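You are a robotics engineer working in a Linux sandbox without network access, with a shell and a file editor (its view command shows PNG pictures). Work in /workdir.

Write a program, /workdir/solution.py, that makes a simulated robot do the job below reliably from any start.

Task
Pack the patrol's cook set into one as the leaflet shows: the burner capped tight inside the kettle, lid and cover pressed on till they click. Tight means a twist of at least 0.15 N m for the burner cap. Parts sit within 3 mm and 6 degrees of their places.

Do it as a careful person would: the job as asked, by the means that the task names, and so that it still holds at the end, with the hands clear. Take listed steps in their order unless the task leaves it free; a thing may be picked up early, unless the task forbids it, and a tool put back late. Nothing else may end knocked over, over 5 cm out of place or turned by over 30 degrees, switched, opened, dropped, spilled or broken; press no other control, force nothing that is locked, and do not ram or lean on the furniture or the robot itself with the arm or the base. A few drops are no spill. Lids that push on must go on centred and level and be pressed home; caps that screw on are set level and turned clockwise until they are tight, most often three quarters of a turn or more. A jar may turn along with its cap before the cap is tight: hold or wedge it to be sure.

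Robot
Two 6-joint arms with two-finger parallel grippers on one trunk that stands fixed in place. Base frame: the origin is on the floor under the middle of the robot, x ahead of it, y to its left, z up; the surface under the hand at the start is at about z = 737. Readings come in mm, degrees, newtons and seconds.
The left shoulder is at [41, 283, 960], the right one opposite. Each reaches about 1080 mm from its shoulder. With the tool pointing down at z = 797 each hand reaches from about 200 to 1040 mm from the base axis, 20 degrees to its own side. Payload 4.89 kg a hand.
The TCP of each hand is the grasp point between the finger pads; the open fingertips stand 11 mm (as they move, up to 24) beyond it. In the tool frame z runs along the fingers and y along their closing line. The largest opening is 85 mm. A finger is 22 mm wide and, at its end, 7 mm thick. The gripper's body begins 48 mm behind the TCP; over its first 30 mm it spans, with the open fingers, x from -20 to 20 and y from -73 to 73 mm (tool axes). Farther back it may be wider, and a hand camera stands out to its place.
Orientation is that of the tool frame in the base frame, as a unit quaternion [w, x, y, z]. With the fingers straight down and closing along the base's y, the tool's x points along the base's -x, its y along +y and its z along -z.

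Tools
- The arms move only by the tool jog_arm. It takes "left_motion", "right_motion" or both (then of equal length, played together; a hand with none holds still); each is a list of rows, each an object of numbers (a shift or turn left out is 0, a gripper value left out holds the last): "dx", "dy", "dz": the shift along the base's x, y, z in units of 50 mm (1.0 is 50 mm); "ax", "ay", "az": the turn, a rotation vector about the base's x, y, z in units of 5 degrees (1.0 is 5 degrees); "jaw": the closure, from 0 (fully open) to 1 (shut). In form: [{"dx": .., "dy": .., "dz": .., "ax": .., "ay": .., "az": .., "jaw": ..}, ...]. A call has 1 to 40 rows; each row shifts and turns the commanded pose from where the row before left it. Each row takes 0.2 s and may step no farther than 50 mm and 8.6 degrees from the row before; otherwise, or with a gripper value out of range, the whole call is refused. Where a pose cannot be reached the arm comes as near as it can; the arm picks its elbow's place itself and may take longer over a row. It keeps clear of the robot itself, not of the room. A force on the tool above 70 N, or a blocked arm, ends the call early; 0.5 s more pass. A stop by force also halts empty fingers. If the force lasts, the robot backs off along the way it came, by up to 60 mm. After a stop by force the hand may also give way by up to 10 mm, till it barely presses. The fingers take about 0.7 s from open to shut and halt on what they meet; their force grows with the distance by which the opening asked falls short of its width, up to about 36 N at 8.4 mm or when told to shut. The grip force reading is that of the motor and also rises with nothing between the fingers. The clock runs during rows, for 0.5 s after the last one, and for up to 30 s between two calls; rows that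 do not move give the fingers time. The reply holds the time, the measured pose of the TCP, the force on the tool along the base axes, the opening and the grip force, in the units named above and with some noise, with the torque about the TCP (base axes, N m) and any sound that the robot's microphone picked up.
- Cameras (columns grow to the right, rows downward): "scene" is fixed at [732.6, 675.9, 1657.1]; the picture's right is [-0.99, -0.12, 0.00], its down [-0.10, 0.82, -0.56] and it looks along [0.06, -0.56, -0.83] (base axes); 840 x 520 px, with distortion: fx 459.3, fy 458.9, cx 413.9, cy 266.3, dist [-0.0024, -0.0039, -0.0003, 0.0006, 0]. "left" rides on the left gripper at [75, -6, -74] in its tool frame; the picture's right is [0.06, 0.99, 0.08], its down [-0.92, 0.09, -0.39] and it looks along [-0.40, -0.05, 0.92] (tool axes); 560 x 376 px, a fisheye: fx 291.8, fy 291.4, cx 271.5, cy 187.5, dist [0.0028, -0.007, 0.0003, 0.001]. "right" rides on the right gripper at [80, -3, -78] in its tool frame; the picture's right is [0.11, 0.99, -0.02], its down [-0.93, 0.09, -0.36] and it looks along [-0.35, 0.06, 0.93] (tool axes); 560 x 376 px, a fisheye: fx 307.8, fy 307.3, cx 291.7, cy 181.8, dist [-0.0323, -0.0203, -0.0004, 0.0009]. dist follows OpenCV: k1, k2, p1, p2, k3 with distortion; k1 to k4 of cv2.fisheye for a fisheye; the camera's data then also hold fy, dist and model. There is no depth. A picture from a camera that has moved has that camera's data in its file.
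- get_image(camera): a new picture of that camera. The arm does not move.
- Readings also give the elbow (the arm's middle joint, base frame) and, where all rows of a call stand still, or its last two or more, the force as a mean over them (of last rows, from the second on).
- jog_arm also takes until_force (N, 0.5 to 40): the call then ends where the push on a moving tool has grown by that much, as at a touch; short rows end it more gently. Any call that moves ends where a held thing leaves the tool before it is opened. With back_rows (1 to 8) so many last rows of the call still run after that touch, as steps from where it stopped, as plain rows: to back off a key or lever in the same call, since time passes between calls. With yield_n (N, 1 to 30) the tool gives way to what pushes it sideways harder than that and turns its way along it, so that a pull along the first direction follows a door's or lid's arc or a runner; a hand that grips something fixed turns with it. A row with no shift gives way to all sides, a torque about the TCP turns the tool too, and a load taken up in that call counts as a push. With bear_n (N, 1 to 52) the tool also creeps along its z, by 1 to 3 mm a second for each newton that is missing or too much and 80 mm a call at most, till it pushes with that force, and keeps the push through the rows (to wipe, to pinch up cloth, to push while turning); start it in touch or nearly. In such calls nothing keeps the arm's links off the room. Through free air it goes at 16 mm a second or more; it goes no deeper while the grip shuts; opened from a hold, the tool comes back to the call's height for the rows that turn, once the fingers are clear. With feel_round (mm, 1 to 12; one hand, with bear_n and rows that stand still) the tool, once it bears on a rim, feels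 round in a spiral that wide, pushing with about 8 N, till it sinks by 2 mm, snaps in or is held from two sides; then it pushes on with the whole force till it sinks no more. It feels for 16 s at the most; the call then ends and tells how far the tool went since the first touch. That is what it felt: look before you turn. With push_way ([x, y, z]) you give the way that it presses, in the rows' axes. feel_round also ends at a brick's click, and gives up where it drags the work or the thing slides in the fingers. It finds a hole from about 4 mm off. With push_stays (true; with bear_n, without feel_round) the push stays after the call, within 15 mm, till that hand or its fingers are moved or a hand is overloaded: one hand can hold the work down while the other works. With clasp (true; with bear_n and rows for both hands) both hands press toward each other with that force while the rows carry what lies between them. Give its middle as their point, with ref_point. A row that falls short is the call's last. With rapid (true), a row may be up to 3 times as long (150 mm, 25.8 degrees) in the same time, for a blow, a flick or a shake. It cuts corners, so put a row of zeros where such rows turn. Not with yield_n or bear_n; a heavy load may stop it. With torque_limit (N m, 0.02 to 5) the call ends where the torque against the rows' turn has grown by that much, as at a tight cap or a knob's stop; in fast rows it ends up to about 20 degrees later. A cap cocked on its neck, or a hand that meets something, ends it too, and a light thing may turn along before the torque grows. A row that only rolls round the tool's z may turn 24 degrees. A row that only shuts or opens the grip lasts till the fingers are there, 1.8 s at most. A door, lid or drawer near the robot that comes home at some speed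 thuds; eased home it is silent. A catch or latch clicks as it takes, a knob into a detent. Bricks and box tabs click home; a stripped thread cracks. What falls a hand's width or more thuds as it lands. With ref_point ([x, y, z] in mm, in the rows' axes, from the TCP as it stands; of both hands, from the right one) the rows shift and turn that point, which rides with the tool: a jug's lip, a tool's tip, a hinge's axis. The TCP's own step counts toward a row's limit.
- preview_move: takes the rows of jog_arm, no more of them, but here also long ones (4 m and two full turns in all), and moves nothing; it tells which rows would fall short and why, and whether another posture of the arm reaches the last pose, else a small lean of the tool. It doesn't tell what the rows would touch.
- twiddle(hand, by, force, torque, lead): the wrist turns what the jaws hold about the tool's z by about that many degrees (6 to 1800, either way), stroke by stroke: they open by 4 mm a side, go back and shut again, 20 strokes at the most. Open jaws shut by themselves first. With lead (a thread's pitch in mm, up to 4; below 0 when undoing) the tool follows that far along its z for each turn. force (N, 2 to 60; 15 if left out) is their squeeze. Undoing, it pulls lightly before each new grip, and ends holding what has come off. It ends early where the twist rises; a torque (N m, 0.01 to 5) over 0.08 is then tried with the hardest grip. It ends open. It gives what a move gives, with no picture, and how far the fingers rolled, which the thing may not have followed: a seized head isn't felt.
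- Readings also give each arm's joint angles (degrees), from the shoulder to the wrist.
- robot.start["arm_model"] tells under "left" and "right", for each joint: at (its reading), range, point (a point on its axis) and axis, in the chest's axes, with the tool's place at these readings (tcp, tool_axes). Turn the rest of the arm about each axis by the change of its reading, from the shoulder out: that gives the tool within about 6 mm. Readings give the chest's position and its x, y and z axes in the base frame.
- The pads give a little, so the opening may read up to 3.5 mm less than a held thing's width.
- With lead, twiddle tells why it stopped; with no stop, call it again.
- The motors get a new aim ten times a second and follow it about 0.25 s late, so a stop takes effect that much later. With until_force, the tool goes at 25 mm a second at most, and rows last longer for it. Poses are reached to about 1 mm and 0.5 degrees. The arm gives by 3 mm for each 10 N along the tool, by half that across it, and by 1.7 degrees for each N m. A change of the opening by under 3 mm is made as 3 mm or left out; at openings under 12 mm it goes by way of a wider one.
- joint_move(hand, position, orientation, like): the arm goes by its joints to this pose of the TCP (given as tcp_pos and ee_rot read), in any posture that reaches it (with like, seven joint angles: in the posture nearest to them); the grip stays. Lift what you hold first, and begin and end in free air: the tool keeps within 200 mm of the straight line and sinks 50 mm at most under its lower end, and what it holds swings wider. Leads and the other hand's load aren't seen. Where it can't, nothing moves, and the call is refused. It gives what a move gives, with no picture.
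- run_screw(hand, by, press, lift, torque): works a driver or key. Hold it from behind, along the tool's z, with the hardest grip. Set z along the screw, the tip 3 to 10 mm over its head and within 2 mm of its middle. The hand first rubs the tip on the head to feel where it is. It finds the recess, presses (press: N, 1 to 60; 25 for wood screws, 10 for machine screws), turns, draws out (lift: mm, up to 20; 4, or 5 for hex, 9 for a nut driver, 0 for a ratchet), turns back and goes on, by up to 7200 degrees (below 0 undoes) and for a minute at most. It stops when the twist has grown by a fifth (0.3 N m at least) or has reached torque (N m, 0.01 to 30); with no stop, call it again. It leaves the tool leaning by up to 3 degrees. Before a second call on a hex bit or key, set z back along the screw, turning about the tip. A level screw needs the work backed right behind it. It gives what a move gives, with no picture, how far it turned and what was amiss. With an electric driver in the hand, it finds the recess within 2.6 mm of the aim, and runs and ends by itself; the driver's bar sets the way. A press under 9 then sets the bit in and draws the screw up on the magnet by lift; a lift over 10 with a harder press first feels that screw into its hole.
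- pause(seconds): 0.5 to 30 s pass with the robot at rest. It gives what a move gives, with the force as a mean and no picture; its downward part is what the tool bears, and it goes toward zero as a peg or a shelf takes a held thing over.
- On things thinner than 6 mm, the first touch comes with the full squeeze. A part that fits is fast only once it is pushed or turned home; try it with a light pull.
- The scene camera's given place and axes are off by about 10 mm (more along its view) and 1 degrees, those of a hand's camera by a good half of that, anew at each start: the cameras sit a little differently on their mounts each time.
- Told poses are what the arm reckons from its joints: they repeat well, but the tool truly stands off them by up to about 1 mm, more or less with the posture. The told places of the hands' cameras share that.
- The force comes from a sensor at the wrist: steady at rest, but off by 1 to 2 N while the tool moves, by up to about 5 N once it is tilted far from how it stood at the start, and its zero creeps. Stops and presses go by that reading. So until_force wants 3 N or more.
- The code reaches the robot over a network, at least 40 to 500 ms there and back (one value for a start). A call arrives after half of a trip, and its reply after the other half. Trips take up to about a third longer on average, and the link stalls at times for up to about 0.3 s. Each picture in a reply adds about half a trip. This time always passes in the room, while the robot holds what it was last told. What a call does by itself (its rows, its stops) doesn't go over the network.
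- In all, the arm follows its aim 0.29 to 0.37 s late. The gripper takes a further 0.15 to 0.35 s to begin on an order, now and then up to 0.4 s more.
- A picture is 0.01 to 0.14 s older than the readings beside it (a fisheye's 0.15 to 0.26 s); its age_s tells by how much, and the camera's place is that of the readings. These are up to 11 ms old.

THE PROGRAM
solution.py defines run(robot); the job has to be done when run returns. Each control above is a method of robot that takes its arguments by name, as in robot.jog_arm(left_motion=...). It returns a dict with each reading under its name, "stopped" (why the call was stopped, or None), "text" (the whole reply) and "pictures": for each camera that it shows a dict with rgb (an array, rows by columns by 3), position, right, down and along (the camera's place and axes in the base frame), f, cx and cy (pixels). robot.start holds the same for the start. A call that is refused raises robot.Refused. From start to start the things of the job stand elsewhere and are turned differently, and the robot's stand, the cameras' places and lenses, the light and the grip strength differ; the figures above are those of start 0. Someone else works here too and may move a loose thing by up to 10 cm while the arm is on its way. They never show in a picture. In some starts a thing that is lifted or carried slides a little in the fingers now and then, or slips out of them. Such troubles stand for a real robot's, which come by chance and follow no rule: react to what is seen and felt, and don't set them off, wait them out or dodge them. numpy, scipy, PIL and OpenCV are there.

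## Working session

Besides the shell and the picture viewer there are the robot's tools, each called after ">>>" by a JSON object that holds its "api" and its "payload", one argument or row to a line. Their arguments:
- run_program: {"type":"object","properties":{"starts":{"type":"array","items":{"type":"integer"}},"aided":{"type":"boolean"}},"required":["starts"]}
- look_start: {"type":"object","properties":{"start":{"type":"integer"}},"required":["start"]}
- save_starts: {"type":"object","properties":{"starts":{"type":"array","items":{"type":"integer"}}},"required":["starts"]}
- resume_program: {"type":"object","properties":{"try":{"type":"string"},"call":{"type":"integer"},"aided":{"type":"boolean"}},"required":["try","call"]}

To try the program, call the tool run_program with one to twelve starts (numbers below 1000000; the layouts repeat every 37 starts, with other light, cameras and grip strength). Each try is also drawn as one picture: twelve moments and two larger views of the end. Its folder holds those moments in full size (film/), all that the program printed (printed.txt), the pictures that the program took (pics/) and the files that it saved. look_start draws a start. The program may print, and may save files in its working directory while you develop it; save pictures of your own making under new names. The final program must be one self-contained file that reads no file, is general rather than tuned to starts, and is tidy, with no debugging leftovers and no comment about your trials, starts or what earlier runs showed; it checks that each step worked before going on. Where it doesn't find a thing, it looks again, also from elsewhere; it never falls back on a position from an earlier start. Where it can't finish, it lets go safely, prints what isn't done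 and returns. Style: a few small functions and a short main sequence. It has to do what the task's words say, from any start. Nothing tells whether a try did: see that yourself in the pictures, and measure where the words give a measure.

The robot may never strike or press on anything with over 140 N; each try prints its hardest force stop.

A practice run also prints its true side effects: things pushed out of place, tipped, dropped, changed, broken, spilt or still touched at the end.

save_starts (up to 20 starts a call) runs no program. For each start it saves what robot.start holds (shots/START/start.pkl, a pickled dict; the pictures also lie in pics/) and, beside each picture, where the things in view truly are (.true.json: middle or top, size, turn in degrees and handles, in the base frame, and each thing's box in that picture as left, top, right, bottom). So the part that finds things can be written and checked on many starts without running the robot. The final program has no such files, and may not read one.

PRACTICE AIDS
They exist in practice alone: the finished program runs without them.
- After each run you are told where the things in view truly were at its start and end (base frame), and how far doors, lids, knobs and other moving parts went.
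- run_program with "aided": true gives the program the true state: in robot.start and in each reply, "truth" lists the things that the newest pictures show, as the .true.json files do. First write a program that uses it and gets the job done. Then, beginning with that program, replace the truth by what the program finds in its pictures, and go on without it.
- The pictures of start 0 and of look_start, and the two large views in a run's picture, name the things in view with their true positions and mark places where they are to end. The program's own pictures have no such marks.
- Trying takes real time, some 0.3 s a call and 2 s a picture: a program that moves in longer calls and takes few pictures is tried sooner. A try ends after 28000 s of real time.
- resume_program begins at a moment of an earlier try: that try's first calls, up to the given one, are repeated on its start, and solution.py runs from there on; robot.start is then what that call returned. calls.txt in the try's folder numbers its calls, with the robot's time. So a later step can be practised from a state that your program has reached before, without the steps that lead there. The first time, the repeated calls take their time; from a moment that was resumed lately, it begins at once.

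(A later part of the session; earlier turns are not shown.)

```bash
cd /workdir && wc cand.py && sed -n 1,420p cand.py
```

```text
 1189  7008 56664 cand.py
"""Packs the cook set: nests the pots, caps the burner in the kettle, presses lid and cover on.

Every part is round, so the hand cameras find it by its circular edges.
Units are mm, degrees and newtons. A pose is [x, y, z, yaw, pitch, roll] of the TCP;
with all angles zero the fingers point straight down and the camera is on the robot's side.
"""
from collections import namedtuple
from copy import copy
from dataclasses import dataclass, replace

import cv2
import numpy as np
from scipy.ndimage import maximum_filter1d
from scipy.signal import fftconvolve
from scipy.spatial import ConvexHull
from scipy.spatial.transform import Rotation

DOWN = Rotation.from_quat([0, 1, 0, 0])
UP = np.array([0, 0, 1, 0, 0, 0.])
REACH = 804         # longest usable stretch from shoulder to wrist
GRIP_RANGE = 1050   # farthest from the shoulder that a leaning hand picks a part up
SEEN = .25          # match score from which a part counts as found ...
CLEARLY_SEEN = .6   # ... and from which a single circle does
ALLOWANCES = np.linspace(1.1, 2.9, 10)   # how far off centre a part may stay, from the first try to the last
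AXES = np.arange(0, 180, 12)             # directions tried for a part that lies on its side
BILLIES = 'large billy', 'medium billy', 'small billy'
GREEN, BRASS, GREY, ANY = (-1.25, 1, 0), (0, 1, -1.25), (0, -1, 1.3), (0, 0, 0)
# The small parts have one smooth face and one patterned face, which tell which way up they are.
SMOOTH_TOP = {'burner': False, 'flame ring': False, 'cap': True, 'simmer ring': True}


class Trouble(Exception):
    """A step did not turn out as it should, and may be tried again."""


class Hopeless(Exception):
    """The job cannot be finished."""


@dataclass(eq=False)
class Part:
    name: str
    host: str        # the part that it is centred on
    radius: float
    height: float
    seat: float      # height of its foot over the table when it is set in its place
    wall: float      # radius of the wall to pinch; 0 for a grip across the middle
    width: float     # its thickness between the fingers
    depth: float     # how far the fingertips reach below its top to pack it ...
    deep: float      # ... and to move it about on the table
    tint: tuple      # weights of red, green and blue whose sum its colour makes positive
    rings: list      # edges as (radius, height, 1 if brighter outside, -1 if darker, else 0)
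    drop: float = 0  # height from which it slides home where the fingers have no room to follow
    leeway: float = 4         # how much thinner than its width it may measure in the fingers
    foot: np.ndarray = None   # where the middle of its underside was last seen

    def resize(self, factor):
        for size in ('radius', 'height', 'seat', 'wall', 'width', 'depth', 'deep'):
            setattr(self, size, getattr(self, size) * factor)
        self.rings = [(r * factor, h * factor, sign) for r, h, sign in self.rings]

    @property
    def rims(self):
        """The edges that neither its wall nor its contents can hide."""
        return [ring for ring in self.rings if ring[1] > 8]

    @property
    def disc(self):
        """A copy of a small part to look for and to grip when it may lie any way up."""
        return replace(self, width=max(self.width, 48), leeway=36, rings=[(.96 * self.radius, self.height, 0)])


def cook_set():
    """The parts at their nominal size, in the leaflet's order."""
    return [
        Part('stand', '', 82.8, 48, 0, 80.8, 3, 16, 16, GREEN,
             [(82.6, 47.2, 0), (80.8, 48.1, 1), (79, 5.6, -1)]),
        Part('large billy', 'stand', 77, 51.9, 3.85, 75, 3, 12.5, 16, GREY,
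             [(77, 52, -1), (75.2, 51.1, 1), (73.1, 5.3, -1)], drop=7),
        Part('medium billy', 'stand', 71.3, 55.9, 7.7, 69, 3, 12.5, 16, GREY,
             [(71.2, 56, -1), (69.5, 55, 1), (67.3, 5.3, -1)], drop=7),
        Part('small billy', 'stand', 65.5, 59.6, 11.55, 63.1, 3, 12.5, 16, GREY,
             [(65.4, 59.6, -1), (63.7, 58.6, 1), (61.5, 5.3, -1)], drop=7),
        Part('kettle', 'stand', 59.7, 59.6, 15.4, 44.9, 3, 8, 9, GREY,
             [(44.6, 60.6, 1), (47, 60.8, -1), (25.9, 5.2, -1)]),
        Part('burner', 'kettle', 24, 25, 19.25, 0, 41, 7, 7.5, BRASS,
             [(18.1, 25.9, 1), (19.8, 26.4, -1), (24.1, 18.8, 0)]),
        Part('flame ring', 'burner', 16.4, 17.4, 34.7, 0, 31.2, 6.5, 13, GREY,
             [(10.3, 18.5, 1), (15.7, 18.4, -1)]),
        Part('cap', 'burner', 24, 19.6, 39.9, 0, 47.7, 8, 15, GREY,
             [(22.5, 20.3, -1), (23.9, 19, 1)]),
        Part('simmer ring', 'cap', 28, 13.5, 45.5, 0, 56, 6.5, 10, BRASS,
             [(11.3, 14.6, 1), (27.2, 14.4, 0)], drop=7.5),
        Part('lid', 'kettle', 47.6, 22.1, 70.5, 0, 20.6, 11, 11, GREY,
             [(10.6, 21.7, 1), (47.8, 9.2, 0)]),
        Part('cover', 'stand', 86.4, 74.6, 43.5, 0, 30.5, 19, 19, GREEN,
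             [(14.9, 75, 0), (81.3, 53.5, 0)]),
    ]


# ---------------------------------------------------------------- geometry

def unit(angle):
    return np.array([np.cos(np.radians(angle)), np.sin(np.radians(angle))])


def apart(a, b):
    """Horizontal distance."""
    return np.linalg.norm(a[..., :2] - b[..., :2], axis=-1)


def grid_between(low, high, step):
    return np.moveaxis(np.mgrid[low[0]:high[0]:step, low[1]:high[1]:step], 0, -1)


def attitude(pose):
    return Rotation.from_euler('ZYX', pose[-3:], degrees=True) * DOWN


def angles(rotation, near_yaw):
    yaw, pitch, roll = (rotation * DOWN.inv()).as_euler('ZYX', degrees=True)
    return near_yaw + (yaw - near_yaw + 180) % 360 - 180, pitch, roll


def row_between(start, end):
    turn = (attitude(end) * attitude(start).inv()).as_rotvec(degrees=True)
    return dict(zip(('dx', 'dy', 'dz', 'ax', 'ay', 'az'), np.r_[(end - start)[:3] / 50, turn / 5].tolist()))


def outline(rings):
    """Points round each ring, from the middle of the part's foot."""
    circle = unit(np.arange(0, 360, 6)).T
    return np.array([np.c_[r * circle, np.full(len(circle), h)] for r, h, _ in rings])


def fingertip(gap):
    """How far the fingertips stand beyond the TCP at this opening."""
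    return np.interp(gap, [0, 26, 40, 51, 65, 75, 85], [23.5, 23.3, 21.9, 20, 17, 14.3, 10.8])


# ---------------------------------------------------------------- seeing

class View:
    """A picture of a hand's fisheye camera; `error` is the turn and shift of its mount."""

    def __init__(self, picture, error):
        self.picture, self.error = picture, error
        self.position = np.array(picture['position'])
        self.axes = np.array([picture[axis] for axis in ('right', 'down', 'along')])
        self.centre = np.array([picture['cx'], picture['cy']])
        self.image = cv2.GaussianBlur(np.float32(picture['rgb']), (0, 0), .6)

    def filtered(self, tint):
        """The same view, showing only how strong this colour is: grey edges vanish in it."""
        view = copy(self)
        view.image = np.dstack([self.image @ np.float32(np.sign(tint))] * 3)
        return view

    def project(self, points, error=None):
        error = self.error if error is None else error
        axes = Rotation.from_rotvec(error[:3], degrees=True).as_matrix() @ self.axes
        rays = (points - self.position) @ axes.T + error[3:]
        across = np.hypot(rays[..., :1], rays[..., 1:2]) + 1e-9
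        theta = np.arctan2(across, rays[..., 2:])
        theta *= np.polyval([*self.picture['dist'][::-1], 1], np.minimum(theta, 1.2) ** 2)
        return rays[..., :2] * theta / across * [self.picture['f'], self.picture['fy']] + self.centre

    def shows(self, pixels):
        inside = ((pixels > 2) & (pixels < np.array(self.image.shape[1::-1]) - 3)).all(-1)
        return inside & (apart(pixels, self.centre) < .95 * self.picture['f'])

    def sample(self, pixels):
        return cv2.remap(self.image, np.float32(pixels), None, cv2.INTER_CUBIC,
                         borderMode=cv2.BORDER_REPLICATE)

    def from_above(self, grid, z):
        """Colours, edges (complex, of length below 1) and coverage of a level plane."""
        pixels = self.project(np.dstack([grid, np.full(grid.shape[:2], z)]))
        covered = self.shows(pixels) & (apart(grid, self.position) < 330 + .5 * (self.position[2] - z))
        colours = cv2.GaussianBlur(self.sample(pixels), (0, 0), .7)
        slope = np.gradient(colours, axis=0) + 1j * np.gradient(colours, axis=1)
        return colours, slope * (covered / np.sqrt((abs(slope) ** 2).sum(2) + 25))[..., None], covered

    def edges_near(self, pixels, normals, signs, blur):
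        """For each pixel, the distance along its normal to an edge, and that edge's clearness."""
        steps = np.linspace(-2.5, 2.5, int(10 * blur) | 1) * blur
        lines = pixels[:, None] + normals[:, None] * steps[:, None]
        beside = normals[:, None, ::-1] * [1, -1]
        slope = np.gradient(np.mean([self.sample(lines + k * beside) for k in (-1, 0, 1)], 0), steps, axis=1)
        energy = (slope ** 2).sum(2) * (slope.sum(2) * signs[:, None] >= 0) * np.exp(-.5 * (steps / blur) ** 2)
        return energy ** 2 @ steps / ((energy ** 2).sum(1) + 1e-9), energy.max(1) / (energy.max(1) + 30)


def mean_edges(views, grid, z):
    """The edges that the views agree on in a level plane, as complex numbers of twice their angle."""
    _, edges, covered = zip(*(view.from_above(grid, z) for view in views))
    return sum((edge ** 2).sum(2) for edge in edges) / np.minimum(sum(covered) + 1, len(views))


def ring_kernel(radius, order):
    """Averages round a circle, turning each value back by `order` times its direction."""
    span = np.arange(-int(radius) - 3, int(radius) + 4)
    offsets = -(span[:, None] + 1j * span)
    weights = np.exp(-(abs(offsets) - radius) ** 2 / .7)
    return weights / weights.sum() * np.exp(-1j * order * np.angle(offsets))


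def match(views, part, grid, slack=1):
    """How well, from 0 to 1, the views show the part standing at each grid point."""
    def round_circle(field, radius, order=0):
        return fftconvolve(field, ring_kernel(radius / (grid[1, 0, 0] - grid[0, 0, 0]), order), 'same').real

    total = coverage = 0
    for view in views:
        score = 0
        for radius, height, sign in part.rings:
            colours, edges, covered = view.from_above(grid, part.foot[2] + height)
            edge = round_circle((edges ** 2).sum(2), radius, 2)
            if sign:
                edge = (edge + sign * round_circle(edges.sum(2) / 3 ** .5, radius, 1)) / 2
            score = score + edge / len(part.rings)
        tint = round_circle(covered * (colours @ part.tint) / (abs(colours).mean(2) + 20), .82 * radius)
        total = total + cv2.dilate(score + 3 * np.minimum(tint, 0), np.ones((slack, slack)))
        coverage = coverage + round_circle(covered, radius)
    return total / np.maximum(coverage + .2, 1)


def match_lying(views, part, grid):
    """Like match, for each of the AXES: a part on its side shows two pairs of straight edges."""
    span, pairs = np.arange(-40, 41, grid[1, 0, 0] - grid[0, 0, 0]), []
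    sizes = part.height / 2, part.radius
    for (across, along), height, yaws in ((sizes, 1.6, AXES), (sizes[::-1], 1.1, AXES + 90)):
        turns = np.exp(-1j * np.radians(yaws))[:, None, None]
        offsets = (span[:, None] + 1j * span) * turns
        weights = np.exp(-(abs(offsets.real) - across) ** 2 / 3) * (abs(offsets.imag) < .8 * along)
        lines = (mean_edges(views, grid, part.foot[2] + height * part.radius) * turns ** 2).real
        pairs.append(fftconvolve(lines, weights / weights.sum((1, 2), keepdims=True), 'same', axes=(1, 2)))
    return np.sqrt(np.maximum(pairs, 0).prod(0))


def fit(views, rings, pixels_of, guess, spread, blurs):
    """Adjusts the parameters of pixels_of(view, parameters) till the rings lie on edges."""
    signs, spread = np.array(rings)[:, 2:], np.array(spread)
    change = np.zeros(len(guess))
    for blur in blurs:
        normal_matrix, pull = np.eye(len(guess)) * blur ** 2, -change * blur ** 2
        for view in views:
            now = guess + spread * change
            pixels = pixels_of(view, now)
            shown = view.shows(pixels)
            if not shown.any():
                continue
            normals = (np.roll(pixels, -1, 1) - np.roll(pixels, 1, 1))[shown][:, ::-1] * [-1, 1]
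            normals /= np.linalg.norm(normals, axis=1, keepdims=True)
            misses, clearness = view.edges_near(pixels[shown], normals, (signs * shown)[shown], blur)
            slopes = np.array([((pixels_of(view, now + nudge) - pixels)[shown] * normals).sum(1) * 1e3
                               for nudge in np.diag(spread) * 1e-3])
            weighted = slopes * clearness / (1 + (2 * misses / blur) ** 2)
            normal_matrix += weighted @ slopes.T
            pull += weighted @ misses
        change += np.linalg.solve(normal_matrix, pull)
    return guess + spread * change


def locate(views, part, span):
    """Where the views show the part, within span of its last place, and how well."""
    border = span + part.radius + 5
    grid = grid_between(part.foot - border, part.foot + border, 1.)
    score = np.where(apart(grid, part.foot) < span, match(views, part, grid), -1)
    guess = np.r_[grid.reshape(-1, 2)[score.argmax()], part.foot[2]]
    foot = fit(views, part.rings, lambda view, foot: view.project(outline(part.rings) + foot),
               guess, [5, 5, 1], (2, 1.5, 1.5, 1, 1, 1))
    return foot[:2], score.max()


# ---------------------------------------------------------------- moving

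class Arm:
    """One of the robot's arms, moved by absolute poses."""

    def __init__(self, robot, side):
        self.robot, self.side, self.reply = robot, side, robot.start
        self.sign = 1 if side == 'left' else -1
        self.base = np.add(robot.start['arm_model'][side]['point'][0], robot.start['chest position'])
        self.aim = self.pose   # the commanded pose, from which the next rows start
        self.heard = ''
        camera, to_tool = robot.start['pictures'][side], attitude(self.aim).inv()
        self.camera_place = to_tool.apply(camera['position'] - self.aim[:3])
        self.sight_behind = np.degrees(camera['cy'] / camera['fy'] + np.arcsin(to_tool.apply(camera['along'])[0]))
        self.camera_error = np.zeros(6)

    def read(self, name):
        return self.reply[f'{self.side}_{name}']

    @property
    def pose(self):
        position = np.array(self.read('tcp_pos'))
        rotation = Rotation.from_quat(np.roll(self.read('ee_rot'), -1))
        return np.r_[position, angles(rotation, self.heading(position))]

    def heading(self, point):
        """Direction of the arm's plane with the hand over this point: the middle of its yaws."""
        x, y = point[:2] - self.base[:2]
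        return np.degrees(np.arctan2(y, x) + self.sign * np.arcsin(133 / np.hypot(x, y)))

    def twist_along(self, start, end):
        """The yaw from the heading, within the wrist's range, that best points from start to end."""
        x, y = end[:2] - start[:2]
        return np.clip((np.degrees(np.arctan2(y, x)) - self.heading(end) + 180) % 360 - 180, -160, 160)

    def stretch(self, pose):
        """Distance from the shoulder to the first wrist joint in this pose."""
        along = attitude(pose).apply([0, 0, 1])
        wrist = pose[:3] - 242 * along
        normal = np.r_[unit(self.heading(wrist) + 90), 0]
        link = np.cross(along, normal)
        span = wrist - 100 * link / np.linalg.norm(link) - self.base
        return np.linalg.norm(span - normal * (span @ normal))

    def within_reach(self, pose):
        pose = np.array(pose, float)
        while self.stretch(pose) > REACH + 3:
            pose[:2] -= 2 * unit(self.heading(pose))
        return pose

    def play(self, poses, step=40, gap=None, rest=2, **limits):
        """Goes through the poses, setting the opening on the way; returns why it stopped, if it did."""
        way = [self.aim]
        for start, end in zip([self.aim, *poses], poses):
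            count = int(max(np.linalg.norm((end - start)[:3]) / step, abs(end - start)[3:].sum() / min(step, 8))) + 1
            way += [self.within_reach(pose) for pose in np.linspace(start, end, count + 1)[1:]]
        rows = [row_between(a, b) for a, b in zip(way, way[1:])] + [{'dx': 0} for _ in range(rest)]
        if gap is not None:
            rows[0]['jaw'] = float(max(1 - gap / 85, 0))
        for first in range(0, len(rows), 40):
            self.reply = self.robot.jog_arm(**{f'{self.side}_motion': rows[first:first + 40]}, **limits)
            self.heard += str(self.reply.get('heard') or '')
            if self.reply['stopped'] or 'out of reach' in self.reply['text']:
                self.aim = self.pose
                return self.reply['stopped'] or 'out of reach'
        miss = self.pose - way[-1]
        pushing = miss[2] > 1 and self.read('ft_force')[2] > 2
        self.aim = way[-1] + (.5 * miss if poses and not pushing else 0)

    def move(self, *poses, **options):
        if stopped := self.play(poses, **options):
            raise Trouble(stopped)

    def travel(self, pose, height, **options):
        """Goes to the pose, crossing over at this height at least; the opening changes only up there."""
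        if self.aim[2] < height - 3:
            self.move(self.aim + UP * (height - self.aim[2]))
        self.move(pose + UP * max(height - pose[2], 0), **options)
        if pose[2] < height:
            self.move(pose)

    def settle(self, pose):
        """Goes to a pose nearby as exactly as the arm can."""
        for _ in range(5):
            if np.linalg.norm((self.pose - pose) * [1, 1, .5, .5, .3, .3]) > .45:
                self.move(pose)

    def feel(self, pose, slowly=10):
        """Goes down toward the pose, the last part slowly, till it touches; returns the height left."""
        heights = np.arange(0, np.clip(self.aim[2] - pose[2], 1, slowly), 1.2)[::-1]
        self.play([pose + height * UP for height in heights], step=2.5, rest=0, until_force=3.5)
        return self.pose[2] - pose[2]

    def push(self, force):
        """Changes the downward push to this force, making up for the way the arm gives."""
        give = np.r_[.083 * unit(self.heading(self.aim)), .58, 0, 0, 0]
        for share in (.7, 1):
            self.play([self.aim - share * give * (force - self.read('ft_force')[2])], step=4)

    def open_to(self, gap):
        self.play([], gap=gap, rest=4)

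    def look(self):
        return View(self.robot.get_image(camera=self.side)['pictures'][self.side], self.camera_error)


class Grasp(namedtuple('Grasp', 'arm part depth twist side lean')):
    """A way to hold a part: yaw from the arm's heading, side of the wall, outward lean."""

    def pose(self, foot, slide=np.zeros(5)):
        """The hand's pose with the part upright at foot, after a slide (shift, tilt) in the fingers."""
        part, yaw = self.part, self.arm.heading(foot) + self.twist
        depth = self.depth - 5 * np.sin(np.radians(self.lean))
        pinched = foot + np.r_[self.side * part.wall * unit(yaw + 90), part.height - depth]
        pad = slide[:3] + [-6 * np.sign(self.lean), 0, fingertip(part.width)]
        rotation = attitude([yaw, self.lean, 0]) * Rotation.from_rotvec([*-slide[3:], 0], degrees=True)
        return np.r_[pinched - rotation.apply(pad), angles(rotation, yaw)]

    def foot(self):
        """Where the held part's foot is now."""
        pose, hand = self.pose(self.part.foot), self.arm.aim
        return hand[:3] + (attitude(hand) * attitude(pose).inv()).apply(self.part.foot - pose[:3])

    def reaches(self, foot):
        return self.arm.stretch(self.pose(foot)) < REACH

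    def holds(self):
        return max(1.2, self.part.width - self.part.leeway) < self.arm.read('finger_gap') < self.part.width + 4

    def seen_slide(self):
        """How the part lies in the fingers, by the hand's camera."""
        view, hand, part = self.arm.look(), self.arm.pose, self.part

        def pixels_of(_, slide):
            held = self.pose(part.foot, slide)
            turn = (attitude(held) * attitude(hand).inv()).as_matrix()
            return view.project((outline(part.rings) + part.foot - held[:3]) @ turn + hand[:3])

        tilt = part.radius / 20
        return fit([view], part.rings, pixels_of, np.zeros(5), [.3, .5, 3, tilt, tilt],
                   (8, 6, 4, 3, 2, 2, 1.5, 1.5, 1, 1))


# ---------------------------------------------------------------- the table and what stands on it
```

```bash
cd /workdir && sed -n 420,800p cand.py
```

```text
class Bench:
    """Knows where the parts are, and finds them again."""
    GRID = grid_between((330, -830), (1200, 830), 2.5)

    def __init__(self, robot):
        self.arms = [Arm(robot, 'left'), Arm(robot, 'right')]
        self.working = self.arms[0]
        self.parts = {part.name: part for part in cook_set()}
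        self.stack = [self.parts['stand']]
        self.z = 740.     # the table's rough height, till it is seen and felt
        self.areas = []
        for part in self.parts.values():
            part.foot = np.array([0, 0, self.z])

    def standing(self, but=()):
        """Rows of x, y, radius and top of the parts."""
        return np.array([[*part.foot[:2], part.radius, part.foot[2] + part.height]
                         for part in self.parts.values() if part not in but])

    def room(self, points, but=()):
        """Distance from each point to each part."""
        others = self.standing(but)
        return apart(points[..., None, :], others) - others[:, 2]

    def nested(self, part):
        """Whether the part has been set into the stand."""
        return part.foot[2] > self.z + 1

    def note(self, part, place):
        """Takes down a part's new place; what is packed in it has moved along."""
        shift = np.r_[place - part.foot[:2], 0]
        for each in self.stack[self.stack.index(part):] if part in self.stack else [part]:
            each.foot = each.foot + shift

    def visible(self, part):
        """A copy of the part with those of its edges that show."""
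        return replace(part, rings=part.rims if part in self.stack[:-1] else part.rings)

    def nearest_arm(self, part):
        return min(self.arms, key=lambda arm: apart(arm.base, part.foot))

    def park(self, but=None):
        for arm in self.arms:
            aside = np.array([480, 640 * arm.sign, self.z + 300, 0, 0, 0])
            if arm is not but and apart(arm.pose, aside) > 20:
                arm.travel(aside, self.z + 150, step=45)

    def go(self, arm, pose, gap=85):
        """Takes the empty hand to a pose, over the parts and with the other hand out of its way."""
        self.park(but=arm)
        self.working = arm
        arm.travel(pose, max(self.z + 105, self.standing()[:, 3].max() + 35), gap=gap)

    def overviews(self, yaw):
        """Views from high up that cover the table."""
        for arm in self.arms:
            for x, y, lean in ((560, 150, 0), (700, 120, 0), (860, 180, -15),
                               (860, 480, -15), (660, 500, 0), (500, 450, 0)):
                self.go(arm, np.array([x + 10 * arm.sign, y * arm.sign, self.z + 345, yaw * arm.sign, lean, 0]))
                yield arm.look()

    def find(self, views, parts, slack=1):
        """Places the parts where the views show them best; returns those that they don't show."""
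        scores = {part: match(views, part, self.GRID, slack) for part in parts}
        while scores:
            best = max(scores, key=lambda part: scores[part].max())
            if scores[best].max() < SEEN:
                break
            self.note(best, self.GRID.reshape(-1, 2)[scores.pop(best).argmax()])
            for part, score in scores.items():
                score[apart(self.GRID, best.foot) < best.radius + part.radius - 10] = 0
        return list(scores)

    def calibrate(self, views, parts, z_spread, blurs):
        """Fits the cameras' mounts, the table's height, the set's size and the parts' places."""
        rings = [ring for part in parts for ring in part.rims]
        owners = [index for index, part in enumerate(parts) for _ in part.rims]
        points, (left, right) = outline(rings), (arm.camera_error for arm in self.arms)

        def feet(values):
            return np.c_[values[14:].reshape(-1, 2), np.full(len(parts), values[12])]

        def pixels_of(view, values):
            return view.project(points * values[13] + feet(values)[owners, None],
                                values[:6] if view.error is left else values[6:12])

        guess = np.r_[left, right, self.z, 1, np.ravel([part.foot[:2] for part in parts])]
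        spread = [1, 1, 1, 6, 6, 6] * 2 + [z_spread, .03] + [10, 10] * len(parts)
        values = fit(views, rings, pixels_of, guess, spread, blurs)
        left[:], right[:], self.z = values[:6], values[6:12], values[12]
        for part, foot in zip(parts, feet(values)):
            part.foot = foot
        for part in self.parts.values():
            part.foot[2] = self.z
            part.resize(values[13])

    def outline_areas(self, views):
        """Marks what is surely table: the parts' spread, and from there up to the near edge and the ends."""
        def votes(angle, span=200):
            before = (rims @ unit(angle)).min() + 10 - self.GRID @ unit(angle)
            return np.histogram(before, span // 5, (0, span), weights=(lines * np.exp(-2j * np.radians(angle))).real)[0]

        def to_edge(points, angle, span=200):
            edge = (rims @ unit(angle)).min() - max(5 * votes(angle, span).argmax() - 35, 0)
            return np.vstack([points, points - np.outer(points @ unit(angle) - edge, unit(angle))])

        lines = mean_edges(views, self.GRID, self.z)
        rims = np.vstack([outline([(r, 0, 0)])[0, :, :2] + [x, y] for x, y, r, _ in self.standing()])
        ahead = max(np.arange(-40, 40, .25), key=lambda angle: votes(angle).max())
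        middle = to_edge(rims, ahead)
        lines *= self.GRID @ unit(ahead) > (middle @ unit(ahead)).min()
        ends = [to_edge(middle[middle @ unit(angle) < (rims @ unit(angle)).min() + 200], angle, 300)
                for angle in (ahead - 90, ahead + 90)]
        self.areas = [ConvexHull(points).equations for points in (middle, *ends)]

    def inside(self, points):
        """How far each point lies inside what is surely table."""
        return -np.min([(points @ area[:, :2].T + area[:, 2]).max(-1) for area in self.areas], 0)

    def spots(self, radius):
        """Places where a thing of this radius stands wholly on the table."""
        points = self.GRID[::3, ::3].reshape(-1, 2)
        return points[self.inside(points) > radius - 2]

    def touch_table(self, arm):
        spots = self.spots(30)
        cost = np.maximum(60 - self.room(spots).min(1), 0) * 20 + abs(apart(spots, arm.base) - 700)
        for _ in range(3):
            spot = spots[cost.argmin()]
            pose = np.r_[spot, self.z + fingertip(0), arm.heading(spot), 0, 0]
            self.go(arm, pose + 90 * UP, gap=0)
            if arm.feel(pose + 18 * UP, slowly=1) < 3 and arm.feel(pose - 22 * UP, slowly=40) > 3:
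                return arm.pose[2] - fingertip(0)
            cost[apart(spots, spot) < 120] = np.inf
        raise Hopeless('the table top could not be felt')

    def views_around(self, arm):
        """Close views of a part from all sides, which show how the camera sits on the hand."""
        part = min(self.parts.values(), key=lambda part: abs(apart(part.foot, arm.base) - 600) - 2 * part.radius)
        for yaw in arm.heading(part.foot) + np.linspace(-150, 150, 5):
            self.go(arm, np.r_[part.foot[:2] + 25 * unit(yaw), self.z + 125, yaw, 0, 0])
            yield arm.look()

    def survey(self):
        """Finds all parts. The billies differ by size alone, so the others give the scale first."""
        parts, views = list(self.parts.values()), []
        distinct = [self.parts[name] for name in ('stand', 'cover', 'lid', 'simmer ring', 'flame ring')]
        for yaw in (0, 40, -40):
            views += self.overviews(yaw)
            missing = self.find(views, distinct, slack=4)
            if len(missing) < 3:
                self.calibrate(views, [p for p in distinct if p not in missing], 10, (8, 8, 6, 6, 4, 4, 3, 2, 2))
                missing = self.find(views, parts)
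            if not missing:
                break
        else:
            raise Hopeless('not found: ' + ', '.join(part.name for part in missing))
        self.outline_areas(views)
        heights = []
        for arm in self.arms[::-1]:
            heights.append(self.touch_table(arm))
            views += self.views_around(arm)
        self.z = np.mean(heights) if np.ptp(heights) < 3 else min(heights)
        self.calibrate(views, parts, .01, (10, 8, 6, 4, 3, 2, 2, 1.5, 1.5, 1, 1))

    def look_round(self, but=None, first_yaw=0):
        """Finds the loose parts anew, and the stand by the innermost billy in it; returns the views."""
        loose = [part for part in self.parts.values() if part not in (*self.stack, but)]
        pot = self.visible(self.stack[:4][-1])
        for part in loose:
            part.foot[2] = self.z
        views = []
        for yaw in (first_yaw, 40):
            views += self.overviews(yaw)
            if not (missing := self.find(views, loose + [pot])):
                for part in self.stack:
                    self.note(part, pot.foot[:2])
                return views
        raise Hopeless('not found upright on the table: ' + ', '.join(part.name for part in missing))

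    def close_view(self, arm, part):
        """A view from straight above the part, with the hand leaning so that all of it shows."""
        top = part.foot[2] + part.height
        z = max(top + 2.6 * part.radius, self.standing()[:, 3].max() + 115)
        lean = max(np.degrees(np.arctan2(part.radius + 14, z - top)) - arm.sight_behind, 0)
        turns = [[yaw, lean, 0] for yaw in arm.heading(part.foot) + arm.sign * np.arange(0, 161, 20)]
        poses = [np.r_[[*part.foot[:2], z] - attitude(turn).apply(arm.camera_place), turn] for turn in turns]
        self.go(arm, min(poses, key=lambda pose: max(arm.stretch(pose), REACH)))
        return arm.look()

    def rim_views(self, arm):
        """Views from above each side of the stand, in which the rims of the nested pots stand apart."""
        middle = self.parts['stand'].foot
        for yaw in arm.heading(middle) + np.arange(-135, 136, 90):
            self.go(arm, np.r_[middle[:2], self.z + 130, yaw, 0, 0])
            yield arm.look()

    def measure(self, views, parts):
        """Takes down where close views show the parts; it is trouble if one has moved."""
        for part in parts:
            if part in self.stack and part.tint != GREY:
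                silhouette = replace(part, rings=[(*max(part.rings)[:2], -1)], tint=ANY)
                place, score = locate([view.filtered(part.tint) for view in views], silhouette, 12)
            else:
                place, score = locate(views, self.visible(part), 8)
            if score < (SEEN / 2 if self.nested(part) else SEEN):
                self.look_round()
                raise Trouble(f'the {part.name} was not where it had been')
            self.note(part, place)

    def confirm(self, arm, *parts):
        """Measures the parts from straight above the first."""
        self.measure([self.close_view(arm, parts[0])], parts)

    def check_way(self, arm, start, end):
        """Looks down on the loose parts beside a way, and closer at those that seem to have been moved."""
        way = np.linspace(start, end, 12)
        self.go(arm, np.array([640, way[:, 1].mean(), self.z + 345, 0, 0, 0]))
        view = arm.look()
        for part in self.parts.values():
            loose = part not in self.stack and not self.nested(part)
            if loose and apart(way, part.foot).min() < part.radius + 220 and locate([view], part, 8)[1] < SEEN:
                self.confirm(self.nearest_arm(part), part)


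# ---------------------------------------------------------------- handling

def clearance(bench, grasp, foot):
    """Least distance of the open fingers, the gripper and its camera from the other parts."""
    half, tip = grasp.part.width / 2 + 8, fingertip(grasp.part.width)
    sections = [(0, 11, half + 7), (20, 12, half + 13), (38, 14, half + 17), (48, 19, half + 32),
                (62, 20, 72), (95, 38, 30), (150, 42, 30), (200, 42, 30), (260, 60, 40)]
    hull = [[x * deep, y * wide, tip - up] for up, deep, wide in sections for x in (-1, 0, 1) for y in (-1, 1)]
    hull += [[x, y, -55] for x in (65, 100) for y in (-22, 22)]
    pose, others = grasp.pose(foot), bench.standing(but=[grasp.part])
    points = (attitude(pose).apply(hull) + pose[:3])[:, None]
    others = others[apart(others, foot) > 25]
    return np.maximum(apart(points, others) - others[:, 2], points[..., 2] - others[:, 3]).min(initial=99)


def choose_grasp(bench, arms, part, depth, twist):
    """The most upright grasp that one of the arms reaches, clear of the neighbours and near this twist."""
    lifted = np.r_[part.foot[:2], bench.z + 95]
    if bench.nested(part) and part.wall:
        depth = part.depth - part.drop
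    elif bench.nested(part):   # a cocked part is level across the way that it is off centre
        depth, twist = part.depth, bench.working.twist_along(part.foot, bench.parts[part.host].foot) + twist / 4
    for lean in (0, 10, 18, 26, 34, 42):
        grasps = [Grasp(arm, part, part.deep if lean else depth, turn, side, lean)
                  for arm in arms for turn in range(-160, 161, 10) for side in (-1, 1)
                  if not lean or abs(turn) > 120]
        gaps = {grasp: clearance(bench, grasp, part.foot) for grasp in grasps if grasp.reaches(lifted)}
        if max(gaps.values(), default=0) > 2:
            return max((grasp for grasp in gaps if gaps[grasp] > 2),
                       key=lambda grasp: 6 * min(gaps[grasp], 14) - .5 * abs(grasp.twist - twist)
                       - .3 * max(grasp.arm.stretch(grasp.pose(lifted)), 600)
                       - 200 * (bench.nested(part) and grasp.arm is not bench.working))
    raise Trouble(f'no hand can get at the {part.name}')


def grip(bench, grasp):
    """Takes hold of the part, after a last look at whether it still stands there."""
    arm, part = grasp.arm, grasp.part
    pose = grasp.pose(part.foot)
    above = pose + (grasp.depth + 7) * UP
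    bench.go(arm, above, gap=max(part.width + (4.5 if bench.nested(part) else 13), 13))
    arm.settle(above)
    if not bench.nested(part):
        place, score = locate([arm.look()], part, 12)
        if score < SEEN / 2 or apart(place, part.foot) > 3.5:
            raise Trouble('it has moved')
    if arm.feel(pose, slowly=1) > 2:
        raise Trouble('the fingers met something')
    arm.settle(pose)
    arm.open_to(0)
    if not grasp.holds():
        raise Trouble('the fingers did not close on it')


def route(bench, grasp, start, end, margin):
    """Places for the held part's foot: low over the bare table, and round the others or else over them."""
    def heights(points):
        gaps = np.maximum(bench.room(points, but=[part]) - part.radius - margin, 0)
        tops = bench.standing(but=[part])[:, 3] - gaps * (1 - grasp.lean / 60)
        sag = .45 * part.wall
        return tops.max(-1, initial=bench.z) + margin + sag

    part, vias = grasp.part, bench.spots(grasp.part.radius)
    vias = np.vstack([start, vias[apart(vias, grasp.arm.base) < 850]])
    cost = sum(apart(vias, place) * (heights(np.linspace(vias, place, 12)).mean(0) - bench.z + 20)
               for place in (start, end))
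    via = vias[cost.argmin()]
    way = np.vstack([np.linspace(a, b, int(apart(a, b) / 20) + 2) for a, b in ((start, via), (via, end))])
    return np.c_[way, maximum_filter1d(heights(way), 3)]


def carry(bench, grasp, foot, margin=15):
    """Carries the held part to where it is about to enter its place."""
    arm, start = grasp.arm, grasp.foot()
    way = route(bench, grasp, start[:2], foot[:2], margin)
    twists = np.linspace(arm.aim[3] - arm.heading(start), grasp.twist, len(way))
    poses = [grasp._replace(twist=twist).pose(place) for twist, place in zip(twists, way)]
    if grasp.part.radius < 40:
        poses.append(grasp.pose(foot) + (margin + 4) * UP)
    arm.move(*poses, step=24)


def setting_pose(grasp, foot, misjudged):
    """The hand's pose that sets the part upright at foot, allowing for how it has slid in the fingers."""
    slide, lever = grasp.seen_slide() - misjudged, np.radians(grasp.part.radius)
    if np.linalg.norm(slide * [1, 1, 0, lever, lever]) < 1.6:
        slide *= [0, 0, 1, 0, 0]   # too small to tell from noise
    slide[2] = max(slide[2], 0)
    return grasp.pose(foot, slide)


def goes_in(grasp, pose):
    """Lowers the held part to its drop above the pose; if it lands on a rim instead, lifts it clear again."""
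    arm, drop = grasp.arm, grasp.part.drop
    if not grasp.holds():
        raise Trouble('it slipped out')
    arm.settle(pose + UP * (arm.aim[2] - pose[2]))
    arm.feel(pose + (drop or -5) * UP)
    height = arm.pose[2] - pose[2] - drop
    if not -4 < height < 14:
        raise Trouble(f'it came to rest {height:.0f} mm off its height')
    if height > 2:
        arm.move(arm.aim + 5 * UP)
    elif grasp.part.wall:
        swing = .19 * drop * grasp.side * unit(pose[3] + 90)   # a pot that is let go lands nearer the hand
        arm.settle(pose + np.r_[-swing, height + drop + .3, 0, 0, 0])
    return height <= 2


def set_down(grasp, foot, misjudged):
    """Lowers the held part at foot till it touches, however it hangs in the fingers."""
    grasp.arm.feel(setting_pose(grasp, foot, misjudged) - 12 * UP, slowly=17)


def insert(grasp, foot, misjudged):
    """Lowers the held part into its place at foot, feeling round in widening circles for the way in."""
    along_pads = (grasp.seen_slide() - misjudged) * [1, 0, 1, 0, np.radians(grasp.part.radius)]
    if not grasp.part.wall and np.linalg.norm(along_pads) > 2.5:
        raise Trouble('it has slid in the fingers')   # the camera cannot tell which way
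    above = grasp.arm.aim
    for asides in ([(0, 0)], [(0, 0), *1.2 * unit(np.arange(0, 360, 60)).T], 2.4 * unit(np.arange(30, 360, 45)).T):
        pose = setting_pose(grasp, foot, misjudged)
        if any(goes_in(grasp, pose + np.r_[aside, 0, 0, 0, 0]) for aside in asides):
            return
        grasp.arm.move(above, step=10)
    raise Trouble('it would not go in')


def let_go(arm, rise):
    """Opens a little and draws the fingers off, then narrows them so that they catch nothing."""
    arm.open_to(max(arm.read('finger_gap') + 4.5, 13))
    arm.play([arm.aim + rise * UP], step=4)
    if arm.read('finger_gap') > 45:
        arm.open_to(40)


def transfer(bench, grasp, foot):
    """Picks the part up and sets it down at foot; if that fails, leaves it ready for another try."""
    arm, part = grasp.arm, grasp.part
    lifted = np.r_[foot[:2], bench.z + 95]
    turned = [grasp._replace(twist=twist) for twist in range(-160, 161, 10)]
    placing = min(turned, key=lambda other: abs(other.twist - grasp.twist) + .5 * abs(other.twist)
                  - 1e4 * other.reaches(lifted) - 40 * min(clearance(bench, other, foot), 8))
    if not placing.reaches(lifted):
        raise Trouble('its place is out of reach')
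    grip(bench, grasp)
    misjudged = grasp.seen_slide()
    try:
        carry(bench, placing, foot)
        lower = insert if foot[2] > bench.z else set_down
        lower(placing, foot, misjudged)
        part.foot = foot
    except Trouble:
        arm.open_to(0)
        if grasp.holds():
```

```bash
cd /workdir && sed -n 800,1190p cand.py
```

```text
        if grasp.holds():
            carry(bench, grasp, part.foot, margin=35)
            set_down(grasp, part.foot, misjudged)
        elif part.name in SMOOTH_TOP:
            retrieve(bench, bench.parts[part.name])
        elif apart(arm.pose, placing.pose(foot)) < 15:
            part.foot = foot
        raise
    let_go(arm, grasp.depth + 3)


def persist(bench, part, step):
    """Repeats step(twist), with the hand turned otherwise each time, till it reports success."""
    for twist in (0, 40, -40, 80, -80, 20, -20, 60, -60, 0):
        try:
            if step(twist):
                return
        except Trouble as trouble:
            print(f'{part.name}: {trouble}; trying again')
            let_go(bench.working, 22)
    raise Hopeless(f'the {part.name} would not go to its place')


def free_spot(bench, part, arm, keep_clear):
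    """A roomy place near the part that this arm reaches, off the place meant for the stand; else None."""
    spots = bench.spots(max(part.radius, 45))
    gap = np.minimum(bench.room(spots, but=[part]).min(1), apart(spots, keep_clear) - 85) - part.radius
    usable = (gap > 10) & (abs(apart(spots, arm.base) - 650) < 205 + part.wall / 2)
    cost = apart(spots, part.foot) + 8 * np.maximum(45 - gap, 0)
    return np.r_[spots[usable][cost[usable].argmin()], bench.z] if usable.any() else None


def relocate(bench, part, twist, spot_for):
    """Moves a part across the table, to spot_for(arm), with an arm for which there is such a place."""
    arms = [arm for arm in bench.arms if spot_for(arm) is not None]
    if not arms:
        raise Hopeless(f'there is no room to set the {part.name} down')
    grasp = choose_grasp(bench, arms, part, part.deep, twist)
    spot = spot_for(grasp.arm)
    bench.check_way(grasp.arm, part.foot, spot)
    bench.confirm(grasp.arm, part)
    transfer(bench, grasp, spot)


def set_aside(bench, part, twist=0):
    """Sets the part down on a free, handy place of the table, where it can be gripped upright."""
    relocate(bench, part, twist, lambda arm: free_spot(bench, part, arm, bench.parts[part.host].foot))


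def draw_nearer(bench, part):
    """Slides a part that is too far off to be gripped, with the fingertips on the near edge of its top."""
    arm, (radius, height, _) = bench.nearest_arm(part), max(part.rims)
    nearer = np.r_[-unit(arm.heading(part.foot)), 0, 0, 0, 0]
    fingers = Grasp(arm, replace(part, height=height, width=0), depth=0, twist=160 * arm.sign, side=0, lean=42)
    edge = fingers.pose(part.foot) + (radius - 12) * nearer
    if arm.stretch(edge) > REACH + 3:
        raise Hopeless(f'the {part.name} is out of reach')
    bench.go(arm, edge + 25 * UP, gap=0)
    arm.feel(edge - 10 * UP, slowly=25)
    arm.push(arm.read('ft_force')[2] + 3)
    arm.play([arm.aim + 45 * nearer], step=3)
    arm.move(arm.aim + 25 * UP, step=4)
    bench.look_round()


def work_place(bench):
    """A place for the stand that both hands reach, and the parts that stand in its way there."""
    stand, *others = bench.parts.values()
    spots = np.vstack([stand.foot[:2], bench.spots(stand.radius)])
    gaps = bench.room(spots, but=[stand]) - stand.radius
    far = np.max([apart(spots, arm.base) for arm in bench.arms], 0)
    cost = ((gaps < 12) @ [100 + part.radius for part in others] + 1.5 * np.clip(35 - gaps, 0, 23).sum(1)
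            + np.maximum(far - 820, 0) + 50 * np.maximum(far - 865, 0) + .1 * apart(spots, stand.foot))
    cost[1:] += 60
    return np.r_[spots[cost.argmin()], bench.z], np.array(others)[gaps[cost.argmin()] < 12]


def bring_stand_near(bench):
    """Clears the work place and sets the stand there."""
    def step(twist):
        spot, in_the_way = work_place(bench)
        for part in in_the_way:
            relocate(bench, part, twist, lambda arm: free_spot(bench, part, arm, spot))
        if apart(spot, stand.foot) > 0:
            relocate(bench, stand, twist, lambda arm: spot)
        return True

    stand = bench.parts['stand']
    persist(bench, stand, step)


# ---------------------------------------------------------------- small parts that have fallen

class Pivot(Grasp):
    """A hold on the part's very middle, about which the hand can swing."""

    def pose(self, foot):
        turn = [self.arm.heading(foot) + self.twist, self.lean, 0]
        pad = attitude(turn).apply([0, 0, fingertip(self.part.width) - self.depth])
        return np.r_[foot + [0, 0, self.part.height / 2] - pad, turn]

    def swing(self, foot, start, end):
        self.arm.move(*[self._replace(lean=lean).pose(foot) for lean in np.linspace(start, end, 7)])


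def find_fallen(bench, views, part, grid):
    """Notes where the part is; returns the direction of its axis if it lies on its side, else None."""
    toppled = [*match_lying(views, part, grid), .75 * match(views, part.disc, grid)] * (bench.inside(grid) > -5)
    scores = [*toppled, match(views, part, grid)] * (bench.room(grid, but=[part]).min(-1) > 5)
    if scores.max() < SEEN:
        raise Trouble('it was not seen after its fall')
    kind, row, column = np.unravel_index(scores.argmax(), scores.shape)
    bench.note(part, grid[row, column])
    return AXES[kind] if kind < len(AXES) else None


def top_is_up(view, part):
    """Tells the part's faces apart by how smooth a band inside its rim looks."""
    band = outline([(share * part.radius, part.height + 1, 0) for share in (.76, .81, .86)])
    shades = view.sample(view.project(band + part.foot)).sum(2)
    roughness = np.median(np.abs(np.gradient(shades)).mean((0, 1))) / (shades.mean() + 30)
    return SMOOTH_TOP[part.name] == (roughness < .035)


def turning_place(bench, grasp, part):
    """The roomiest place to turn the part, and the hold there: leaning sideways keeps the wrist high."""
    def leeway(place):
        spot, turning = place
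        if not (turning.reaches(spot) and 480 < apart(spot, grasp.arm.base) < 850):
            return 0
        wrist = spot[:2] + 220 * unit(turning.pose(spot)[3])
        return min(bench.room(spot, but=[part]).min() - 60, bench.inside(spot[:2]) - 60, bench.inside(wrist) + 20,
                   *(clearance(bench, turning._replace(lean=lean), spot) for lean in (-30, 60)))

    best = max(((np.r_[spot, bench.z], grasp._replace(twist=twist, lean=60))
                for spot in bench.spots(70)[::3] for twist in (-95, 95)), key=leeway)
    if leeway(best) < 6:
        raise Hopeless(f'there is no room to turn the {part.name} over')
    return best


def choose_pivot(bench, part, axis):
    """A hold across the part; else one by its faces, which serves to get it away from a neighbour."""
    diameter = 2 * part.radius
    if axis is None:
        holds = [(replace(part, width=diameter), yaw, -30) for yaw in range(0, 360, 10)]
    else:
        across, faces = (replace(part, width=width, height=diameter) for width in (diameter, part.height))
        holds = [(across, axis + yaw, -30) for yaw in (0, 180)]
        holds += [(faces, axis + yaw, lean) for yaw in (-90, 90) for lean in (0, 25, -25)]
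    grasps = [Pivot(arm, shape, 5, (yaw - arm.heading(part.foot) + 180) % 360 - 180, 0, lean)
              for shape, yaw, lean in holds for arm in bench.arms]
    gaps = {grasp: gap for grasp in grasps if abs(grasp.twist) < 165 and grasp.reaches(part.foot)
            and (gap := clearance(bench, grasp, part.foot)) > 1}
    if not gaps:
        raise Hopeless(f'no hand can get at the fallen {part.name}')
    return max(gaps, key=lambda grasp: (grasp.part.width, min(gaps[grasp], 12),
                                        -grasp.arm.stretch(grasp.pose(part.foot))))


def tip_over(bench, part, axis):
    """Gives the part a quarter turn, or two if it stands on its head."""
    grasp = choose_pivot(bench, part, axis)
    arm, (spot, turning) = grasp.arm, turning_place(bench, grasp, part)
    bench.go(arm, grasp.pose(part.foot) + 40 * UP, gap=grasp.part.width + 16)
    arm.feel(grasp.pose(part.foot))
    for _ in range(2 if axis is None else 1):
        arm.open_to(0)
        if not grasp.holds():
            raise Trouble('the fingers did not close on it')
        carry(bench, turning._replace(lean=0), spot, margin=25)
        turning.swing(spot + [0, 0, 29], 0, 60)
        arm.feel(turning.pose(spot - [0, 0, 25]), slowly=1)
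        arm.open_to(grasp.part.width + 10)
        turning.swing(turning.foot() + [0, 0, 1], 60, -30)


def set_upright(bench, part):
    """Finds a part that has fallen, and tips it over till it stands as it should."""
    def step(twist):
        find_fallen(bench, bench.look_round(but=part, first_yaw=twist / 2), part, bench.GRID)
        view = bench.close_view(bench.nearest_arm(part), part)
        axis = find_fallen(bench, [view], part, grid_between(part.foot - 50, part.foot + 50, 1.))
        if axis is None and top_is_up(view, part):
            return True
        tip_over(bench, part, axis)

    part.foot[2] = bench.z
    persist(bench, part, step)


def retrieve(bench, part):
    """Looks for a part that has slipped. Unless it fell upright into its seat, it is righted on the table."""
    def step(twist):
        view = bench.close_view(bench.working, kettle)
        bench.measure([view], [kettle])
        part.foot = np.r_[kettle.foot[:2], bench.z + part.seat + part.drop]
        part.foot[:2], score = locate([view], part.disc, 34)
        off_centre = apart(part.foot, kettle.foot)
        if part.host == 'kettle' and score > CLEARLY_SEEN and off_centre > 4:
            inward = bench.working.twist_along(part.foot, kettle.foot)
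            return drag(bench, replace(part.disc, width=0), (kettle.foot - part.foot)[:2], inward)
        if score > SEEN and off_centre < 13 and (height := felt_height(bench, part.disc)) > -2:
            if height < 2 and top_is_up(view, part):
                return True
            set_aside(bench, part.disc, twist)
        set_upright(bench, part)
        return True

    kettle = bench.parts['kettle']
    if kettle in bench.stack:
        persist(bench, part, step)
    else:
        set_upright(bench, part)


# ---------------------------------------------------------------- packing

def lay_fingers_on(bench, part, twist=0):
    """Sets the fingertips on the part's top; returns how far the part stands above its seat."""
    arm, gap = bench.working, part.width - 24 if part.width > 35 else 0
    bench.confirm(arm, part)
    top = bench.z + part.seat + part.height
    pose = np.r_[part.foot[:2], top + fingertip(gap), arm.heading(part.foot) + twist, 0, 0]
    bench.go(arm, pose + 14 * UP, gap)
    arm.settle(pose + 14 * UP)
    height = arm.feel(pose - 9 * UP, slowly=16) - 9
    part.foot[2] = bench.z + part.seat + height
    return height


def lift_off(arm):
    arm.push(0)
    arm.play([arm.aim + 8 * UP], step=4)


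def drag(bench, part, shift, twist=0):
    """Slides a part in the kettle under a light push of the fingertips."""
    arm = bench.working
    lay_fingers_on(bench, part, twist)
    arm.push(arm.read('ft_force')[2] + 2)
    arm.play([arm.aim + np.r_[shift, 0, 0, 0, 0]], step=1)
    lift_off(arm)
    bench.note(part, part.foot[:2] + shift)


def felt_height(bench, part):
    """How far a part stands above its seat after a few light taps, which settle one that has barely caught."""
    for twist in (0, 60, -60):
        height = lay_fingers_on(bench, part, twist)
        lift_off(bench.working)
        if height < 2:
            break
    return height


def sits_home(bench, part):
    """Whether a part that came down by its own weight has sunk into its seat."""
    return not part.wall and bench.nested(part) and abs(felt_height(bench, part)) < 2


def screw_tight(bench, cap):
    """Turns the cap clockwise under the fingertips; their push keeps the burner from turning along."""
    def resists(force, torque, angle, step):
        """One stroke; tells whether the twist grew by this torque."""
        heights.append(lay_fingers_on(bench, cap, twist=angle / 2))
        arm.push(force)
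        stopped = arm.play([arm.aim - [0, 0, angle / 180, angle, 0, 0]], step, rest=0, torque_limit=torque)
        lift_off(arm)
        return 'torque' in str(stopped)

    arm, heights = bench.working, []
    for force, torque in ((52, .26), (52, .21), (58, .21), (63, .19)):
        for _ in range(3):
            if resists(force=22, torque=.07, angle=319, step=8):
                break
        if resists(force, torque, angle=79, step=4) and heights[-1] < heights[0] - 2:
            return
    raise Hopeless('the cap would not screw down tight')


def press_home(bench, lid):
    """Presses on the knob, harder and harder, till it clicks; else takes it off again."""
    def clicked():
        return any(sound in arm.heard for arm in bench.arms for sound in ('snap', 'click'))

    if lay_fingers_on(bench, lid) > 3:
        raise Trouble('it lies cocked')
    for force in range(10, 61, 5):
        bench.working.push(force)
        if clicked():
            break
    lift_off(bench.working)
    if not clicked():
        set_aside(bench, lid)
        raise Trouble('it did not click')


def pack(bench, name, fasten=None):
    """Brings the part to the middle of its host, and fastens it if it is of that kind."""
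    def step(twist):
        if apart(bench.nearest_arm(part).base, part.foot) > GRIP_RANGE:
            return draw_nearer(bench, part)
        if not sits_home(bench, part):
            grasp = choose_grasp(bench, bench.arms, part, part.depth, twist)
            if grasp.lean or (bench.nested(part) and not part.wall):   # too far off, or cocked on its seat
                return set_aside(bench, part, twist)
            if not bench.nested(part):
                bench.check_way(grasp.arm, part.foot, host.foot)
                bench.confirm(grasp.arm, host)
            bench.confirm(grasp.arm, part)
            transfer(bench, grasp, np.r_[host.foot[:2], bench.z + part.seat])
            if part.drop and not part.wall:
                return sits_home(bench, part)
        if fasten:
            fasten(bench, part)
        bench.confirm(bench.working, part)
        return True

    part = bench.parts[name]
    host = bench.parts[part.host]
    for arm in bench.arms:
        arm.heard = ''
    persist(bench, part, step)
    bench.stack.append(part)


def centre_in_kettle(bench):
    """Checks that the part packed last sits in the middle of the kettle, and slides it there if it doesn't."""
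    def step(_):
        bench.confirm(bench.working, kettle, part)
        if apart(kettle.foot, part.foot) < next(allowances):
            return True
        drag(bench, part, (kettle.foot - part.foot)[:2])

    kettle, part, allowances = bench.parts['kettle'], bench.stack[-1], iter(ALLOWANCES)
    persist(bench, part, step)


def push_in(bench, arm, part, leave):
    """Pushes a billy by its rim, or the lid by its knob, with the side of the shut fingers toward the middle."""
    middle, radius = bench.parts['stand'].foot, part.radius if part.wall else part.width / 2
    turn = [arm.heading(middle) + arm.twist_along(part.foot, middle), 15, 0]
    inward, flank = np.r_[unit(turn[0]), 0, 0, 0, 0], attitude(turn).apply([-10.4, 0, fingertip(0) - 4.5])
    end = np.r_[middle - flank, turn] + (part.seat + part.height) * UP - (radius + leave) * inward
    ready = end - (apart(middle, part.foot) + 4) * inward
    bench.go(arm, ready + 10 * UP, gap=0)
    arm.settle(ready + 10 * UP)
    arm.move(ready, end, step=1.5, until_force=12)
    bench.note(part, middle[:2] - leave * inward[:2])


def centre_pots(bench):
    """Checks that the pots packed so far sit in the middle of the stand, and pushes those in that don't."""
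    def step(_):
        arm, allowance = bench.nearest_arm(stand), next(allowances)
        bench.measure(list(bench.rim_views(arm)), [stand, *pots])
        if all(apart(pot.foot, stand.foot) < allowance for pot in pots):
            return True
        for pot in pots:
            if apart(pot.foot, stand.foot) >= allowance:
                push_in(bench, arm, pot, leave=allowance - ALLOWANCES[0])   # pots that slide as one share the error

    stand, *pots = (part for part in bench.stack if part.name in ('stand', *BILLIES, 'lid'))
    allowances = iter(ALLOWANCES)
    persist(bench, pots[-1], step)


def run(robot):
    bench = Bench(robot)
    try:
        bench.survey()
        bring_stand_near(bench)
        for name in BILLIES:
            pack(bench, name)
            centre_pots(bench)
        for name in ('kettle', 'burner', 'flame ring'):
            pack(bench, name)
        pack(bench, 'cap', screw_tight)
        centre_in_kettle(bench)
        pack(bench, 'simmer ring')
        centre_in_kettle(bench)
        pack(bench, 'lid', press_home)
        centre_pots(bench)
        pack(bench, 'cover', press_home)
    except (Trouble, Hopeless, robot.Refused) as reason:
        left = [name for name, part in bench.parts.items() if part not in bench.stack]
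        print(f'Stopped: {reason}. Not packed: {", ".join(left)}.')
        let_go(bench.working, 22)
    bench.park()
```

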